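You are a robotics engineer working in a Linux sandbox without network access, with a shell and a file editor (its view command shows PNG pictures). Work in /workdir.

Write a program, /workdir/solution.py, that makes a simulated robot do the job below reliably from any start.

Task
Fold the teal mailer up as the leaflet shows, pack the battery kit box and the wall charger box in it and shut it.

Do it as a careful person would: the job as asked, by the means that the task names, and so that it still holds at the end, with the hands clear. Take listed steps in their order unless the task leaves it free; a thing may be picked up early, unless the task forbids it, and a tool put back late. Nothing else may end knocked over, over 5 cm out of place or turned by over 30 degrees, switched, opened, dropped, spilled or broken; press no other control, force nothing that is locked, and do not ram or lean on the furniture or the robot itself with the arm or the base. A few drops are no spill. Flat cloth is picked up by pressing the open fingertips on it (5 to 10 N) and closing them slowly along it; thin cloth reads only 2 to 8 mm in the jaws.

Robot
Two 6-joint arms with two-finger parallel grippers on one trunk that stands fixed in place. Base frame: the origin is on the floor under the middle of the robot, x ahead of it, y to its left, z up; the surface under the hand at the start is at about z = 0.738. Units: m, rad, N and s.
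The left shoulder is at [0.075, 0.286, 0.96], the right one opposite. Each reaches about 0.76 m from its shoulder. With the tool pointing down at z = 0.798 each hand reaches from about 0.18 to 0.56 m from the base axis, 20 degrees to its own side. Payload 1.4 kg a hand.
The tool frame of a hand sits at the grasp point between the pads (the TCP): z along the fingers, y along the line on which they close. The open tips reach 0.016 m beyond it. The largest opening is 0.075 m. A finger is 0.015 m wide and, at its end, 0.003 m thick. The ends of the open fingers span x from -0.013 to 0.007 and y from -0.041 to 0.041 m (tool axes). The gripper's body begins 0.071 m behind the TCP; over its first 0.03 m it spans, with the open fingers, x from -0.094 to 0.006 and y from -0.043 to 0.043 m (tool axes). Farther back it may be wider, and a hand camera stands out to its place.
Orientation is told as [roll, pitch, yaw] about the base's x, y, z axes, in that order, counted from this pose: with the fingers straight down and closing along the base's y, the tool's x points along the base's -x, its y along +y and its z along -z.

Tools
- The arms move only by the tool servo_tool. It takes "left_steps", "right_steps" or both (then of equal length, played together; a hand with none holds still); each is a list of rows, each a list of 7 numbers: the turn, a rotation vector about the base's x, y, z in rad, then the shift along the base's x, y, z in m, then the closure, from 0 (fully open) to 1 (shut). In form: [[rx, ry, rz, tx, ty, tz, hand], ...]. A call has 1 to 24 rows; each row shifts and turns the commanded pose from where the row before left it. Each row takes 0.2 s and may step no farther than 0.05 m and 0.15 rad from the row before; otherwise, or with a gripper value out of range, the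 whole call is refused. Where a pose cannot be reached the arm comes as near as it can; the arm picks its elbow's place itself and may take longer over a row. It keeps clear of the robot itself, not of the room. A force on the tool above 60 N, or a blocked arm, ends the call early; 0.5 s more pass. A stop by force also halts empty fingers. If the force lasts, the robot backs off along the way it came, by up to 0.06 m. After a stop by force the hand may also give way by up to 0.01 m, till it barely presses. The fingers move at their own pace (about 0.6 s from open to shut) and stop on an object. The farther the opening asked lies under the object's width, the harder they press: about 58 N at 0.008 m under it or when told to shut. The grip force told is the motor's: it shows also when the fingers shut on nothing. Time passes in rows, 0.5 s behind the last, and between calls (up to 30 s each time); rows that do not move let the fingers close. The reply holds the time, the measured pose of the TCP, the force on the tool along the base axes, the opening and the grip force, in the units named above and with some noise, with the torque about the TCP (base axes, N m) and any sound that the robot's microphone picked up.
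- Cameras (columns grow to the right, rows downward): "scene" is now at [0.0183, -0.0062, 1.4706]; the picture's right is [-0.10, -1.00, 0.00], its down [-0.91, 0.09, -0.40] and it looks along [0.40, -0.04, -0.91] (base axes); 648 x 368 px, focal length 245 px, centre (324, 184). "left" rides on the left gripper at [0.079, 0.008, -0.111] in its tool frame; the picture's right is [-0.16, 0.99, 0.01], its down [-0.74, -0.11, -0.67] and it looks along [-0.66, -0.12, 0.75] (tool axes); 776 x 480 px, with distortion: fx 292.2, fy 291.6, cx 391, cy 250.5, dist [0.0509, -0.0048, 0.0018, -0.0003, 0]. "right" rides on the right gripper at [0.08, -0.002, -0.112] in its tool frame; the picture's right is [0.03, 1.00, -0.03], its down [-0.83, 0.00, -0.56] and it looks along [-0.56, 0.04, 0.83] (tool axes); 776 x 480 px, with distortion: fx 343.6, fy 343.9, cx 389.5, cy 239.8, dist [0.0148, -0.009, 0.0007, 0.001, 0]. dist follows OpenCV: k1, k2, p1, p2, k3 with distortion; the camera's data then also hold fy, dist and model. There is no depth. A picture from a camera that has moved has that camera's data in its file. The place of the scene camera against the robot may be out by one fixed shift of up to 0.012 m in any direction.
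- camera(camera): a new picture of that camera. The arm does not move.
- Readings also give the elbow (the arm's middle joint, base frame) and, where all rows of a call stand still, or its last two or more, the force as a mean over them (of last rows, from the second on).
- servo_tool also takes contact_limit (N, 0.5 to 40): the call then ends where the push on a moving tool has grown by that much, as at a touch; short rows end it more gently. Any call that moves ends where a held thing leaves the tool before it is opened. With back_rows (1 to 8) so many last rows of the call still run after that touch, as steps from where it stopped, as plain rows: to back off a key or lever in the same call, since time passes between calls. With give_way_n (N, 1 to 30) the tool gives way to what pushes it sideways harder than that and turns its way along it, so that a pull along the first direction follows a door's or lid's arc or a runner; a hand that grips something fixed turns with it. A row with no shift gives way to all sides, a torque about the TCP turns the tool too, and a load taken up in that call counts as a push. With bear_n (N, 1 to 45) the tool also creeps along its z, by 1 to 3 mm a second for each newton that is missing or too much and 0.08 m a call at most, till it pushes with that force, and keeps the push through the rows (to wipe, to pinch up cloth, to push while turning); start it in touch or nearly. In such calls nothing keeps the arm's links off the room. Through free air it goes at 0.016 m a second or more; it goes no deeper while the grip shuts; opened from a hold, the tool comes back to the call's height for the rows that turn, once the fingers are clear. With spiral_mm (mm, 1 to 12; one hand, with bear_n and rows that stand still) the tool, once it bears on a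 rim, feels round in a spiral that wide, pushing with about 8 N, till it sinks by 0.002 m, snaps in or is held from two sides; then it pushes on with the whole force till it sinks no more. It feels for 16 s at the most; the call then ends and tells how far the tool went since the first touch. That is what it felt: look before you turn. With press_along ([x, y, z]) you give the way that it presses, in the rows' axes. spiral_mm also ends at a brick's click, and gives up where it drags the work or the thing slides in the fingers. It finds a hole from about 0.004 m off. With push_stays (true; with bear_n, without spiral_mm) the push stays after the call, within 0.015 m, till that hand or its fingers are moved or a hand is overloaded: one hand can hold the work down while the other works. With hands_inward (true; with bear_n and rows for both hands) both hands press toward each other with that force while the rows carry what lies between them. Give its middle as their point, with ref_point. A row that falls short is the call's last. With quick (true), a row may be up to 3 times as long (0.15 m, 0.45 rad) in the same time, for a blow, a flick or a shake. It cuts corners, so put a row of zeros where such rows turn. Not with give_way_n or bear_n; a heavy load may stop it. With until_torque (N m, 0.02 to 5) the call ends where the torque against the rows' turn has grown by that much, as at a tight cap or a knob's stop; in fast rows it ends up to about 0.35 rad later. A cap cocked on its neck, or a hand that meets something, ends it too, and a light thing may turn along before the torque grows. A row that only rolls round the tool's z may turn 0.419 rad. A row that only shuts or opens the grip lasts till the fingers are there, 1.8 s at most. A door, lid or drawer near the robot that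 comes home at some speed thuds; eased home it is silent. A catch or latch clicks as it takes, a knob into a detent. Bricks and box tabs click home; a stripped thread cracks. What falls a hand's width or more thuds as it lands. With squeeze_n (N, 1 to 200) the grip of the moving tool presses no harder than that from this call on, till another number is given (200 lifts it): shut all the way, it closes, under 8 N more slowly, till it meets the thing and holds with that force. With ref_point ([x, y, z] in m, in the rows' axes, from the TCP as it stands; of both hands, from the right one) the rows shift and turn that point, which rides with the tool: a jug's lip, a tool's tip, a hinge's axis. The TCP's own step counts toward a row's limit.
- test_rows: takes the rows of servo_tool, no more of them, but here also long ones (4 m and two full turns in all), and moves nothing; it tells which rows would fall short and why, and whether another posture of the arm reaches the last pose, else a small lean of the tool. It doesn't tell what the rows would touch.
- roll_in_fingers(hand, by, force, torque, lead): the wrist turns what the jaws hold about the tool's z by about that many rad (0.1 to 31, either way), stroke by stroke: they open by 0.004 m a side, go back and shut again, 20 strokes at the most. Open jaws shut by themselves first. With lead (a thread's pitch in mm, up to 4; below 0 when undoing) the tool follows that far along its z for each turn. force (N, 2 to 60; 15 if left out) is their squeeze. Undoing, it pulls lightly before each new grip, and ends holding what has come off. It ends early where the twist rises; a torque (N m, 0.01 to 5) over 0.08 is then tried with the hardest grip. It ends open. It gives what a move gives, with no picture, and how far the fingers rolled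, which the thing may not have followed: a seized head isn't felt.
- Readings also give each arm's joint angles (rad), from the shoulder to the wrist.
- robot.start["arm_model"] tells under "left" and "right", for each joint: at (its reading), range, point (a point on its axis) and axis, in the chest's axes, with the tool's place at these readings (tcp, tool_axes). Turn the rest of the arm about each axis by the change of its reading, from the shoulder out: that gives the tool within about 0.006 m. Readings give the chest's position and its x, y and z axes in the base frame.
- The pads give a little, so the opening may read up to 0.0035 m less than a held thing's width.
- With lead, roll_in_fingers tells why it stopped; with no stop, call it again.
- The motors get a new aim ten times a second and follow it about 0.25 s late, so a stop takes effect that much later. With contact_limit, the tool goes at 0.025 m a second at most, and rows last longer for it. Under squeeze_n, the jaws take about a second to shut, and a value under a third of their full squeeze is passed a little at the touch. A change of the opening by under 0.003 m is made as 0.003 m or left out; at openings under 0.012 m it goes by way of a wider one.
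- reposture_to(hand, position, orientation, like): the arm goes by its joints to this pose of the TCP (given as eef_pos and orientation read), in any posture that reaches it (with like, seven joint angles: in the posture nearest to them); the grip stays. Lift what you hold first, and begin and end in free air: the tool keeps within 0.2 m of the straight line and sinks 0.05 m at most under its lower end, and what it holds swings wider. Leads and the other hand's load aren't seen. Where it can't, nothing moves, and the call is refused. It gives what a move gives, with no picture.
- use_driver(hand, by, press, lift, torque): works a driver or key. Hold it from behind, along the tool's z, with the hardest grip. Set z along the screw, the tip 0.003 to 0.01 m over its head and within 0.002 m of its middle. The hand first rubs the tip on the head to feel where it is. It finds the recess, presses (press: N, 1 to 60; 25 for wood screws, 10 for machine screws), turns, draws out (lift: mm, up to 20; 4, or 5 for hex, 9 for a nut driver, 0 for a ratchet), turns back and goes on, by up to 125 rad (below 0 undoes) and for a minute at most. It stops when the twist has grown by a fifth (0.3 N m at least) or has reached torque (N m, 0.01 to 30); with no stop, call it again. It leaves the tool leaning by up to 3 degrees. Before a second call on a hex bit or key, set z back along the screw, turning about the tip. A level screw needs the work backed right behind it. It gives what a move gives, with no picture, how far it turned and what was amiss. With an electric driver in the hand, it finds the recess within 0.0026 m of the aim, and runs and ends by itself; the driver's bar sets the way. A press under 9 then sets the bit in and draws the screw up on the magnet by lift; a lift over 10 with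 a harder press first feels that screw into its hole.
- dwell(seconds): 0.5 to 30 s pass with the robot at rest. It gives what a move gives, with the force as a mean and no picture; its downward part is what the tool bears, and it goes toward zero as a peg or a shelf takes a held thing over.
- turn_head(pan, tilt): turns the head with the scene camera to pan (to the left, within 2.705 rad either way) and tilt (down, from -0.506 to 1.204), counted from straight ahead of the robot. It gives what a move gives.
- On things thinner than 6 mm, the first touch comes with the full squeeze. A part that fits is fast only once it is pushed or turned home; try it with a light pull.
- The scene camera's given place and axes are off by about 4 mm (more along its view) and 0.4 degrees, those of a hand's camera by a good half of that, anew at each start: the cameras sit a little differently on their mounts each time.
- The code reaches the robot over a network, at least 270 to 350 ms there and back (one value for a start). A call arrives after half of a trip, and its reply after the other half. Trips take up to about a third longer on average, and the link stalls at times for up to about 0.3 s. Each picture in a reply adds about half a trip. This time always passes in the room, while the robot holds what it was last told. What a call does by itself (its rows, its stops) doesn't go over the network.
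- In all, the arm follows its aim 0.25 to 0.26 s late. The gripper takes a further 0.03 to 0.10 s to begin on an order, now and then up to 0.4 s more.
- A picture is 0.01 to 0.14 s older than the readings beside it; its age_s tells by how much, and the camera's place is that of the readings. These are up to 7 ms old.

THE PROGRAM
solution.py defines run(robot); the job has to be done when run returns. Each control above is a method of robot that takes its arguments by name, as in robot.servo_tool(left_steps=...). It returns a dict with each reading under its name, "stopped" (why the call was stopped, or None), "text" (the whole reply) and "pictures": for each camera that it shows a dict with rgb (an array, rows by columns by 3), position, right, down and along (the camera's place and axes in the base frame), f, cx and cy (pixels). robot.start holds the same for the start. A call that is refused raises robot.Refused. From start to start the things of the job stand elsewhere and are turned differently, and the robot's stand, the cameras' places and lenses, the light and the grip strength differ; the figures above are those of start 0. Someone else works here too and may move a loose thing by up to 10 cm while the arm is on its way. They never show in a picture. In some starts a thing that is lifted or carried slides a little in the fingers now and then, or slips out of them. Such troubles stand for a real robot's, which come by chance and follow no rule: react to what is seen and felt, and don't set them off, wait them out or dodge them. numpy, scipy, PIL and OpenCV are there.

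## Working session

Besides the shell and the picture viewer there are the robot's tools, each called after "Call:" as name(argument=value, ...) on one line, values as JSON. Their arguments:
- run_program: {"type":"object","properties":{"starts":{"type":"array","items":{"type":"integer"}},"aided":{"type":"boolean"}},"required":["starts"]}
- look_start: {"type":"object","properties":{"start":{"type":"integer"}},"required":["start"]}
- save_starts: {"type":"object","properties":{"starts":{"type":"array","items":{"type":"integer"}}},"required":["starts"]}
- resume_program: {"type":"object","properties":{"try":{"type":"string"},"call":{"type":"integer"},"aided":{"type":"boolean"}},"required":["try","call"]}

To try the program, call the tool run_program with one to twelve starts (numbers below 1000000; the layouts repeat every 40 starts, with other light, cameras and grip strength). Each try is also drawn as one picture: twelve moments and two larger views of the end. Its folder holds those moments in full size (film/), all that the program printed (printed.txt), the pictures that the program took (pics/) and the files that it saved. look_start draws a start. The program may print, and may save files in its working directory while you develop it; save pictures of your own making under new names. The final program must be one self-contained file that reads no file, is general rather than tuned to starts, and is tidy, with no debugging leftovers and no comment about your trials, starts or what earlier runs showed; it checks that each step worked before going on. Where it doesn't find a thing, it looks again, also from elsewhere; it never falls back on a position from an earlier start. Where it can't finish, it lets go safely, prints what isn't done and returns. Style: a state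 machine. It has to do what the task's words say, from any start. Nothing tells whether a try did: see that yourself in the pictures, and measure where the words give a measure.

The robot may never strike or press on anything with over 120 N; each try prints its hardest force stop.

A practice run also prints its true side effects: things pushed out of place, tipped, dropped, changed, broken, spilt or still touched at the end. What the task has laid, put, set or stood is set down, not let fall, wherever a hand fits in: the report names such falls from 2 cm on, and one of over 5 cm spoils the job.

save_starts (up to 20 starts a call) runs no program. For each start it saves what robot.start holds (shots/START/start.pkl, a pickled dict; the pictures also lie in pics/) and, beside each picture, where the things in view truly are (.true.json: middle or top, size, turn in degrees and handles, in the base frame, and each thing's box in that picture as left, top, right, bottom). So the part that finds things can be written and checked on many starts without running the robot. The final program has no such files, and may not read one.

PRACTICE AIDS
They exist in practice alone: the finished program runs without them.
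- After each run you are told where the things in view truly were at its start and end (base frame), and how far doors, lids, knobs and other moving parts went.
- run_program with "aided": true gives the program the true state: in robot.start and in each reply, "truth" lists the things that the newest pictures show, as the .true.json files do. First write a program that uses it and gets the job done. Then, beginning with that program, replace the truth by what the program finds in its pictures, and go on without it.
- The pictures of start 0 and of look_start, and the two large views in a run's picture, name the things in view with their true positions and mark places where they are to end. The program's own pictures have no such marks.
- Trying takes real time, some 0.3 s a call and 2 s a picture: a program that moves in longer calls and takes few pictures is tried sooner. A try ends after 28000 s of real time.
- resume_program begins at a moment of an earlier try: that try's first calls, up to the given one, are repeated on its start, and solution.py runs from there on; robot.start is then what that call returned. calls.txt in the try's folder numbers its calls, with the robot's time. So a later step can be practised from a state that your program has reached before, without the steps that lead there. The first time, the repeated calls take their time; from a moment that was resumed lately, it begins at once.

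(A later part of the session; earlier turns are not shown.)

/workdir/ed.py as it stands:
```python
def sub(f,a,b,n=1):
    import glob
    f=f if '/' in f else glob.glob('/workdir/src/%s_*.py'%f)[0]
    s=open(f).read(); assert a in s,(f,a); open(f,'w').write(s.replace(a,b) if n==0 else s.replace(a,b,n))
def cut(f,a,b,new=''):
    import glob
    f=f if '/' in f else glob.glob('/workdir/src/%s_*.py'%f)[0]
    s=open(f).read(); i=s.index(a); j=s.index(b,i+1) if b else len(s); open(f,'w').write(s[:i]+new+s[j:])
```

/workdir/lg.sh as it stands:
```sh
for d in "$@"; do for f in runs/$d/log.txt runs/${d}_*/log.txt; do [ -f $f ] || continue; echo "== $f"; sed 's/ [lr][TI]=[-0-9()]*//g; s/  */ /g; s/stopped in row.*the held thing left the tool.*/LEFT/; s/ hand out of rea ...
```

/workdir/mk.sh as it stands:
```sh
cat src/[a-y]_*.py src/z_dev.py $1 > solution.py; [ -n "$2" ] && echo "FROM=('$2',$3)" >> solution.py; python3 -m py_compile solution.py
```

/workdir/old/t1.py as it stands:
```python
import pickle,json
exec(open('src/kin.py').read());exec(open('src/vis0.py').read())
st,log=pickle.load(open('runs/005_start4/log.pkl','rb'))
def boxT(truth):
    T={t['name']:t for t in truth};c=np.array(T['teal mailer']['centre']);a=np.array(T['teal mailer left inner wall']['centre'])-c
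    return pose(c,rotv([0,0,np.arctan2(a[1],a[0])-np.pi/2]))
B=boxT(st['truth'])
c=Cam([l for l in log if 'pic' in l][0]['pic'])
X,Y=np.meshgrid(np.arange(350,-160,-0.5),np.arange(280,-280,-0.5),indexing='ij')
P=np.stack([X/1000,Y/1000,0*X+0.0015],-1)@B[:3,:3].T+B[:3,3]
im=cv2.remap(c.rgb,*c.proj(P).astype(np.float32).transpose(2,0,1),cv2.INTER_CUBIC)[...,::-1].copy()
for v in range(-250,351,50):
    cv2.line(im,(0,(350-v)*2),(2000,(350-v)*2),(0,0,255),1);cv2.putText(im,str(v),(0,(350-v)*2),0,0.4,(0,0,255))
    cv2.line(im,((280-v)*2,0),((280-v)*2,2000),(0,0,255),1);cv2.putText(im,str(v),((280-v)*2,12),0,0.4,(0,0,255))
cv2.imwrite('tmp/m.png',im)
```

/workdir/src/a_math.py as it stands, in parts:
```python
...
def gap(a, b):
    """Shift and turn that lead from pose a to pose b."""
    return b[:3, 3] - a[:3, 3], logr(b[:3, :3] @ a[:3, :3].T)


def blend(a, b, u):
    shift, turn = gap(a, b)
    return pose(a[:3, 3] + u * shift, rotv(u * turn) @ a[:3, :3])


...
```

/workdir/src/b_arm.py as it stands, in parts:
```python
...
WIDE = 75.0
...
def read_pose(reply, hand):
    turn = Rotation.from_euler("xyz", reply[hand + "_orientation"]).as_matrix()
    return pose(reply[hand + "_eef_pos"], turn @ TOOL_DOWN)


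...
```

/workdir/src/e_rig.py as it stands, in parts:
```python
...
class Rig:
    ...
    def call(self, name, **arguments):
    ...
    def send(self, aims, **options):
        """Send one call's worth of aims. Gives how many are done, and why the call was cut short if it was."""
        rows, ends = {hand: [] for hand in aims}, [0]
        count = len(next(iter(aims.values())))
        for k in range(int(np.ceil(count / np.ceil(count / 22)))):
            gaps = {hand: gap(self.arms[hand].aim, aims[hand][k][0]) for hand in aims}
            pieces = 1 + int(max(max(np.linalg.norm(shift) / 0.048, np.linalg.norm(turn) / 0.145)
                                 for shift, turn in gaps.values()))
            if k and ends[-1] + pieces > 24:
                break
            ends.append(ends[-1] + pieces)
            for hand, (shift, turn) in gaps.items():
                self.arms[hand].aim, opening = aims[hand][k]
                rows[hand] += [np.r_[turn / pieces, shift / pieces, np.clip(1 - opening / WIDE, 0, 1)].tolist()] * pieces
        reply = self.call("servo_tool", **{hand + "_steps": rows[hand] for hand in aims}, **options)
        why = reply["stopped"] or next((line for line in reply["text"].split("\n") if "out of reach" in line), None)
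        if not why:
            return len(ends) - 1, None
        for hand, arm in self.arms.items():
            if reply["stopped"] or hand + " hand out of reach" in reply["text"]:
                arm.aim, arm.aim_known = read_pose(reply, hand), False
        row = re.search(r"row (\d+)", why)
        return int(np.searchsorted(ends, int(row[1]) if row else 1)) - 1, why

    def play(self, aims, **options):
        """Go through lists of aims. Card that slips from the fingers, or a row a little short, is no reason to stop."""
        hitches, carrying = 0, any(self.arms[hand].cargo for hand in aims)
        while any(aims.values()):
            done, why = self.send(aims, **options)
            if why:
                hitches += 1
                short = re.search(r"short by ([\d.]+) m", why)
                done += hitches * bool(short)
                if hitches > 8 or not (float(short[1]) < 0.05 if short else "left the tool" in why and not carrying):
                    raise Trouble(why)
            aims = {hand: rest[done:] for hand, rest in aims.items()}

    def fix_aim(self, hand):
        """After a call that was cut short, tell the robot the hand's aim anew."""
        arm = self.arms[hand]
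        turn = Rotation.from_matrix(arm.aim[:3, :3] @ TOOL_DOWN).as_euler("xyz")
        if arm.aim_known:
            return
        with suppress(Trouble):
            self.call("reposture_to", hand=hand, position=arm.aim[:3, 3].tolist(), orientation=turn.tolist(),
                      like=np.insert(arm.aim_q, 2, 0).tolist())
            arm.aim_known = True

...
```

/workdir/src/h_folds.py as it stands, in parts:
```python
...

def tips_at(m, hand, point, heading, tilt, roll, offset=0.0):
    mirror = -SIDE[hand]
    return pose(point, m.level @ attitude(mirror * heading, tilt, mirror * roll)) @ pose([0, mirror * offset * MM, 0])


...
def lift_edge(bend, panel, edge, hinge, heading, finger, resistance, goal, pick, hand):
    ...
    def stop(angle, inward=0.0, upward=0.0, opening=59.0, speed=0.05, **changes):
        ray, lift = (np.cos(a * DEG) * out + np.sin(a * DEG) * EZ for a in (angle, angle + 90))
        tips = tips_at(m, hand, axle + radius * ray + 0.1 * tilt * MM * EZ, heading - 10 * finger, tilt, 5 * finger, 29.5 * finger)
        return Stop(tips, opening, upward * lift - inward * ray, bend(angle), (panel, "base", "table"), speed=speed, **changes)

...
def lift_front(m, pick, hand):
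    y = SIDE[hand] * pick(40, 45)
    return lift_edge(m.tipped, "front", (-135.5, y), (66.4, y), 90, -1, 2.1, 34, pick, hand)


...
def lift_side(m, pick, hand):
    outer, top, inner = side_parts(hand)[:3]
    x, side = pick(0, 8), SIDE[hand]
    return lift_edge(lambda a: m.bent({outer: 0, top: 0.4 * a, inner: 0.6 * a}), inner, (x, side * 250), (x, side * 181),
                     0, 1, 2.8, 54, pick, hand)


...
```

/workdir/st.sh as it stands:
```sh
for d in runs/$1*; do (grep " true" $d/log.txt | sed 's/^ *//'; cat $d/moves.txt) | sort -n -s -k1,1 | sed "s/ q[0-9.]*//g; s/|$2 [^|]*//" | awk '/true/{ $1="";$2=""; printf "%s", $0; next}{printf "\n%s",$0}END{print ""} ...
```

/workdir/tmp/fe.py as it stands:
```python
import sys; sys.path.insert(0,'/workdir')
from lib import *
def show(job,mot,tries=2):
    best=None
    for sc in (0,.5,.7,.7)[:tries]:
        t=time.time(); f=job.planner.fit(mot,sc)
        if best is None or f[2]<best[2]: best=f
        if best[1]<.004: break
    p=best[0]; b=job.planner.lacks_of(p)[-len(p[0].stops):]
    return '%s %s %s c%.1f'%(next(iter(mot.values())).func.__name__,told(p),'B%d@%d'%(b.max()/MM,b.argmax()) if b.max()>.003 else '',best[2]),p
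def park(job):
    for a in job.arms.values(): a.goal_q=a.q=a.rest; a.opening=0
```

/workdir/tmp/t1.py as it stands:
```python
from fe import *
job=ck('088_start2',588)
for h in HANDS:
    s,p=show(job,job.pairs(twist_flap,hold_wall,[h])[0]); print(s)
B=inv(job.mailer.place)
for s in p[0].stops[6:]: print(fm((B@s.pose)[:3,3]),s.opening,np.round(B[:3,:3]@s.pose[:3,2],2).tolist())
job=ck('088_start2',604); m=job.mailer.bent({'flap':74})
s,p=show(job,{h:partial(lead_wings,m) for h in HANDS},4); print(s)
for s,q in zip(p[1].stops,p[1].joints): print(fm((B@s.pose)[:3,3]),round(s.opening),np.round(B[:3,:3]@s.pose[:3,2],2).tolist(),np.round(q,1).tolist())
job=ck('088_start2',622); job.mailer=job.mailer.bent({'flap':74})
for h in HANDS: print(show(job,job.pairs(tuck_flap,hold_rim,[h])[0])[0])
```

```bash
cd /workdir && sed -n 238,253p runs/120*/calls.txt | cut -c1-150; awk '$1>=234 && $1<=256' runs/120*/moves.txt | sed 's/ q[0-9.]*//g' | cut -c1-140
```

```text
238 479.7 s servo_tool
239 482.8 s servo_tool
240 484.2 s servo_tool
241 485.3 s servo_tool
242 486.3 s servo_tool
243 487.3 s servo_tool
244 488.4 s servo_tool
245 489.4 s servo_tool
246 490.5 s servo_tool
247 491.5 s servo_tool
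248 493.2 s servo_tool
249 494.6 s servo_tool
250 495.9 s servo_tool
251 497.1 s servo_tool
252 498.1 s servo_tool
253 499.6 s servo_tool
236 |r 104,-42,2 e-1.5,-2.7,-0.7 F-2,-2,30 p0,0,-28 w0.0
241 |l -107,78,26 e-0.3,0.7,13.6 F-0,1,1 p0,0,0 w75.0 |r 105,-42,2 e-1.3,-2.8,-0.8 F-2,-1,31 p0,0,-28 w0.0
249 |l -76,57,9 e30.3,-20.9,3.2 F-4,-1,11 p4,-0,1 w59.0 |r 106,-43,1 e0.5,-3.3,-1.4 F-1,-1,32 p-2,0,-28 w0.0
250 |l -63,54,12 e43.0,-23.7,-4.1 F-1,-0,-2 p4,-0,1 w59.0 |r 106,-43,1 e0.3,-3.5,-1.3 F-2,-1,31 p-2,0,-28 w0.0
253 |l -71,56,12 e35.7,-21.5,-20.0 F1,-1,-0 p0,0,0 w69.8 |r 106,-43,1 e0.5,-3.5,-1.3 F-0,-1,32 p-2,0,-28 w0.0
254 |r 124,-33,35 e18.1,6.4,-2.3 F-0,-0,-1 p0,0,0 w0.0
```

```bash
cd /workdir && python3 - <<'E'
from ed import *
cut('e','''        rows, ends = {hand: [] for hand in aims}, [0]''','''    def play(self''','''        rows, passed, ends = {hand: [] for hand in aims}, {hand: [] for hand in aims}, [0]
        count = len(next(iter(aims.values())))
        for k in range(int(np.ceil(count / np.ceil(count / 22)))):
            gaps = {hand: gap(self.arms[hand].aim, aims[hand][k][0]) for hand in aims}
            pieces = 1 + int(max(max(np.linalg.norm(shift) / 0.048, np.linalg.norm(turn) / 0.145)
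                                 for shift, turn in gaps.values()))
            if k and ends[-1] + pieces > 24:
                break
            ends.append(ends[-1] + pieces)
            for hand, (shift, turn) in gaps.items():
                arm, (aim, opening) = self.arms[hand], aims[hand][k]
                rows[hand] += [np.r_[turn / pieces, shift / pieces, np.clip(1 - opening / WIDE, 0, 1)].tolist()] * pieces
                passed[hand] += [blend(arm.aim, aim, (piece + 1) / pieces) for piece in range(pieces)]
                arm.aim = aim
        reply = self.call("servo_tool", **{hand + "_steps": rows[hand] for hand in aims}, **options)
        why = reply["stopped"] or next((line for line in reply["text"].split("\\n") if "out of reach" in line), None)
        if not why:
            return len(ends) - 1, None
        row = re.search(r"row (\\d+)", why)
        row = np.clip(int(row[1]) if row else 1, 1, ends[-1])
        for hand, arm in self.arms.items():
            if reply["stopped"] or hand + " hand out of reach" in reply["text"]:
                arm.aim, arm.aim_known = read_pose(reply, hand), False
            elif hand in aims:
                arm.aim, arm.aim_known = passed[hand][row - 1], False
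        return int(np.searchsorted(ends, row)) - 1, why

''')
sub('e','''        if arm.aim_known:
            return''','''        if arm.aim_known and np.linalg.norm(gap(arm.tip, arm.goal)[0]) < 0.01:
            return''')
E
sed -i 's/^VAR=.*/VAR=[(8,5,10,0,4),(8,9,10,0,4),(8,5,20,0,4),(8,5,3,0,4),(20,5,10,0,4),(8,5,10,-1,4),(8,5,10,1,4),(8,5,10,0,6.3),(8,5,10,-1,6.3),(8,5,10,1,6.3)]/' exp/t1.py; sh mk.sh exp/t1.py 111_start77 160
```

```text
(no output)
```

Call:
resume_program(try="111_start77", call=160)

```text
start 77: the program ran to its end; ended at 473 s after 66 calls; force stops 0; side effects: none; picture: runs/121_start77/film.png
truly, at the start (base frame, m): teal mailer middle [0.38, 0.199, 0.749], turned -46.0 degrees; battery kit box middle [0.652, 0.108, 0.756], turned -69.0 degrees; teal mailer inside top [0.383, 0.202, 0.75], turned -46.0 degrees; wall charger box middle [0.375, -0.105, 0.759], turned 154.0 degrees; teal mailer left outer wall middle [0.281, 0.302, 0.749], turned to 0.0 degrees (shut 90.0, open 0.0); teal mailer left wall top middle [0.255, 0.33, 0.749], turned to 0.0 degrees (shut 90.0, open 0.0); teal mailer left back ear middle [0.359, 0.366, 0.749], turned to 0.0 degrees (shut 90.0, open 0.0); teal mailer left front ear middle [0.215, 0.228, 0.749], turned to -0.0 degrees (shut 90.0, open 0.0); teal mailer back wall middle [0.453, 0.269, 0.749], turned to -0.0 degrees (shut 90.0, open 0.0); teal mailer left inner wall middle [0.229, 0.357, 0.749], turned to 0.0 degrees (shut 90.0, open 0.0); teal mailer front wall middle [0.308, 0.129, 0.749], turned to 0.0 degrees (shut 90.0, open 0.0); lens ring middle [0.563, -0.353, 0.763], turned -80.0 degrees; lens ring middle [0.572, -0.404, 0.763], turned -80.0 degrees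; camera module middle [0.551, -0.29, 0.766], turned -80.0 degrees; teal mailer left lid wing middle [0.441, 0.427, 0.749], turned to 0.0 degrees (shut 90.0, open 0.0); teal mailer lid middle [0.525, 0.338, 0.749], turned to -0.0 degrees (shut 90.0, open 0.0)
truly, at the end (base frame, m): teal mailer middle [0.405, 0.123, 0.755], turned -80.0 degrees; battery kit box middle [0.359, 0.511, 0.756], turned 1.0 degrees; teal mailer inside top [0.409, 0.124, 0.756], turned -80.0 degrees; wall charger box middle [0.426, -0.353, 0.759], turned -180.0 degrees; teal mailer front wall middle [0.306, 0.106, 0.766], turned to 0.6 degrees (shut 90.0, open 0.0); teal mailer right back ear middle [0.525, 0.007, 0.749], turned to 0.4 degrees (shut 90.0, open 0.0); teal mailer left front ear middle [0.284, 0.239, 0.766], turned to -0.1 degrees (shut 90.0, open 0.0); teal mailer back wall middle [0.504, 0.14, 0.749], turned to 5.7 degrees (shut 90.0, open 0.0); teal mailer right lid wing middle [0.624, 0.036, 0.749], turned to 0.2 degrees (shut 90.0, open 0.0); teal mailer right outer wall middle [0.429, -0.018, 0.756], turned to 1.0 degrees (shut 90.0, open 0.0); teal mailer lid middle [0.602, 0.157, 0.749], turned to 0.1 degrees (shut 90.0, open 0.0); teal mailer left outer wall middle [0.38, 0.264, 0.756], turned to 0.7 degrees (shut 90.0, open 0.0); teal mailer right wall top middle [0.435, -0.055, 0.757], turned to -0.1 degrees (shut 90.0, open 0.0); teal mailer right inner wall middle [0.442, -0.092, 0.757], turned to 0.0 degrees (shut 90.0, open 0.0); teal mailer right front ear middle [0.33, -0.027, 0.766], turned to -0.1 degrees (shut 90.0, open 0.0); teal mailer left inner wall middle [0.368, 0.338, 0.757], turned to 0.0 degrees (shut 90.0, open 0.0)
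truly, parts that move: teal mailer left outer wall turns from 90 (shut) to 0 (open) degrees: 0 at the start, 0 to 0.7 on the way, 0.7 at the end; teal mailer left wall top turns from 90 (shut) to 0 (open) degrees: 0 at the start, 0 to 0 on the way, 0 at the end; teal mailer left back ear turns from 90 (shut) to 0 (open) degrees: 0 at the start, 0 to 0.1 on the way, 0.1 at the end; teal mailer left front ear turns from 90 (shut) to 0 (open) degrees: -0 at the start, -0.2 to -0 on the way, -0.1 at the end; teal mailer back wall turns from 90 (shut) to 0 (open) degrees: -0 at the start, -0 to 31.4 on the way, 5.7 at the end; teal mailer left inner wall turns from 90 (shut) to 0 (open) degrees: 0 at the start, 0 to 0 on the way, 0 at the end; teal mailer front wall turns from 90 (shut) to 0 (open) degrees: 0 at the start, 0 to 5.8 on the way, 0.6 at the end; teal mailer left lid wing turns from 90 (shut) to 0 (open) degrees: 0 at the start, 0 to 0 on the way, 0 at the end
```

```bash
cd /workdir && grep -v "PLAN\|out of reach" runs/121*/log.txt | cut -c1-150
```

```text
resumed /workdir/runs/111_start77/ck_0160_.pkl
(8, 5, 10, 0, 4) [4, 3, 5, 4, 34]
 184 saw 0.95   0s
(8, 9, 10, 0, 4) [5, 5, 5, 15, 34]
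 204 saw 0.95   0s
(8, 5, 20, 0, 4) [5, 5, 5, 5, 6, 6, 7, 7, 7, 7, 7]
END walls 226 real 141 cpu 11
```

```bash
cd /workdir && python3 - <<'E'
from ed import *
sub('h','heading - 10 * finger, tilt','heading, tilt')
sub('h','(66.4, y), 90, -1, 2.1, 34','(66.4, y), pick(111, 4), -1, 2, 35')
sub('h','''                     0, 1, 2.8, 54''','''                     -14, 1, 2.8, 54''')
E
cat > exp/w3.py <<'E'
MOST=3; UNTIL=lambda job: not job.mailer.flat
E
sh mk.sh exp/w3.py 111_start58 233
```

```text
(no output)
```

Call:
resume_program(try="111_start58", call=233, aided=true)

```text
start 58: the program ran to its end; ended at 899 s after 166 calls; force stops 0; side effects: none; picture: runs/122_start58/film.png
truly, at the start (base frame, m): teal mailer middle [0.28, 0.157, 0.733], turned -101.0 degrees; battery kit box middle [0.293, -0.167, 0.74], turned 106.0 degrees; teal mailer inside top [0.284, 0.156, 0.735], turned -101.0 degrees; wall charger box middle [0.395, -0.107, 0.745], turned 139.0 degrees; teal mailer left back ear middle [0.403, 0.271, 0.733], turned to 0.0 degrees (shut 90.0, open 0.0); teal mailer left outer wall middle [0.307, 0.298, 0.733], turned to 0.0 degrees (shut 90.0, open 0.0); lens ring middle [0.436, -0.417, 0.747], turned -83.0 degrees; teal mailer left wall top middle [0.314, 0.335, 0.733], turned to 0.0 degrees (shut 90.0, open 0.0); lens ring middle [0.431, -0.368, 0.747], turned -83.0 degrees; teal mailer back wall middle [0.379, 0.138, 0.733], turned to -0.0 degrees (shut 90.0, open 0.0); teal mailer left inner wall middle [0.321, 0.371, 0.733], turned to 0.0 degrees (shut 90.0, open 0.0); loudspeaker middle [0.487, -0.415, 0.749], turned -83.0 degrees; teal mailer left lid wing middle [0.501, 0.24, 0.733], turned to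 0.0 degrees (shut 90.0, open 0.0); teal mailer left front ear middle [0.207, 0.309, 0.733], turned to -0.0 degrees (shut 90.0, open 0.0); camera module middle [0.424, -0.308, 0.749], turned -83.0 degrees; teal mailer lid middle [0.477, 0.119, 0.733], turned to -0.0 degrees (shut 90.0, open 0.0)
truly, at the end (base frame, m): teal mailer middle [0.336, 0.095, 0.733], turned -125.0 degrees; battery kit box middle [0.33, -0.377, 0.74], turned -90.0 degrees; teal mailer inside top [0.34, 0.093, 0.735], turned -125.0 degrees; wall charger box middle [0.352, -0.497, 0.745], turned 90.0 degrees; lens ring middle [0.436, -0.417, 0.747], turned -83.0 degrees; yellow cloth middle [0.16, 0.665, 0.75], its own corners [[0.236, 0.701, 0.738], [0.205, 0.627, 0.734], [0.083, 0.622, 0.733], [0.091, 0.763, 0.734]], 29% lying open; lens ring middle [0.431, -0.368, 0.747], turned -83.0 degrees; loudspeaker middle [0.487, -0.415, 0.749], turned -83.0 degrees; camera module middle [0.424, -0.308, 0.749], turned -83.0 degrees; sim reader middle [0.48, -0.36, 0.749], turned -83.0 degrees; teal mailer left front ear middle [0.331, 0.263, 0.733], turned to -0.1 degrees (shut 90.0, open 0.0); camera module middle [0.418, -0.259, 0.749], turned -83.0 degrees; vibration motor middle [0.474, -0.304, 0.749], turned -83.0 degrees; parts carrier middle [0.489, -0.337, 0.74], turned -83.0 degrees; white tray middle [0.43, 0.737, 0.744], turned -80.0 degrees; charging coil middle [0.556, -0.422, 0.747], turned -83.0 degrees
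truly, parts that move: teal mailer left back ear turns from 90 (shut) to 0 (open) degrees: 0 at the start, 0 to 0 on the way, 0 at the end; teal mailer left outer wall turns from 90 (shut) to 0 (open) degrees: 0 at the start, 0 to 0.5 on the way, 0.1 at the end; teal mailer left wall top turns from 90 (shut) to 0 (open) degrees: 0 at the start, 0 to 0 on the way, -0 at the end; teal mailer back wall turns from 90 (shut) to 0 (open) degrees: -0 at the start, -0 to 3.5 on the way, 0 at the end; teal mailer left inner wall turns from 90 (shut) to 0 (open) degrees: 0 at the start, 0 to 0 on the way, -0 at the end; teal mailer left lid wing turns from 90 (shut) to 0 (open) degrees: 0 at the start, 0 to 0.1 on the way, 0.1 at the end; teal mailer left front ear turns from 90 (shut) to 0 (open) degrees: -0 at the start, -0.1 to 0.1 on the way, -0.1 at the end; teal mailer lid turns from 90 (shut) to 0 (open) degrees: -0 at the start, -0 to -0 on the way, 0 at the end
```

```bash
cd /workdir && sh lg.sh 122; sh lg.sh 111_start70 | awk '$1>=560 || $1=="!!"' | tail -24
```

```text
== runs/122_start58/log.txt

resumed /workdir/runs/111_start58/ck_0233_.pkl
233 PLAN lift_front l[84,107,24]D3@2 r[106,40,92,-9,1] > 0.87 B=-0
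251 PLAN lift_front l[84,107,24]D3@2 r[106,39,91,-9,2] > 0.87 B=-1
269 PLAN drag l[30,5] r[38,2] > 0.88 @352,89/-29.8
287 PLAN lift_front l[79,108,6] r[106,55,95,-4,1] > 0.89 B=-0
305 PLAN drag l[30,5] r[35,3] > 0.87 @348,84/-31.4
322 PLAN lift_front l[81,107,5] r[106,59,91,-7,8] > 0.87 B=-0
341 PLAN drag l[30,5] r[96,5] > 0.85 @345,93/-34.9
359 PLAN lift_front l[78,107,1]R3@13 D5@12 r[106,59,95,-12,0] 11s > 0.84 B=-1
377 PLAN lift_front l[78,107,1]R3@13 D3@13 r[105,45,96,-10,-3] > 0.84 B=-1
Not done: lift front did not work, so the mailer is not folded, packed and shut.
END done 399 real 533 cpu 107
== runs/111_start70/log.txt
 box b 446,-89 -144 
 box w 624,-122 98 
 box w 500,-158 98 was 494,-162 98
 [351] LEFT
 [353] heard: click, click > 0.82 @425,94/-1.6 B=87 lBE=81(90) lO=88
 [382] heard: click, click > 0.72 @427,89/-0.4 rO=90
 box b 437,123 179 was 429,122 -0
 box w 432,46 1 was 429,51 -0
568 PLAN drag l[15,-2,21,36] r[15,0,20,38] > 0.73 @424,71/-1.0 lid=22 lW=51 rW=82(54)
585 PLAN lead_wings l[62,15,34] r[62,15,35] > 0.72 @373,71/-2.8 lid=28 lW=85
604 PLAN drag l[15,0,20,38] r[15,-1,21,37] > 0.67 @419,72/-9.0 lid=24 lW=80
620 PLAN lead_wings l[62,15,35] r[62,15,35]
!! shut: the mailer has been moved > 0.61 @420,79/-8.4 rW=75(80) > 0.66 @419,72/-8.9 rW=80
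639 PLAN lead_wings l[62,15,35] r[62,15,35]
!! shut: the mailer has been moved > 0.59 @420,79/-8.4 rW=75(80) > 0.67 @419,72/-8.9 rW=81
658 PLAN lead_wings l[62,15,35] r[62,15,35]
!! shut: the mailer has been moved > 0.59 @419,79/-8.3 rW=75(80) > 0.66 @419,72/-8.9 rW=81
Not done: leading the wings in did not work, so the mailer is not folded, packed and shut.
END done 681 real 1858 cpu 202
```

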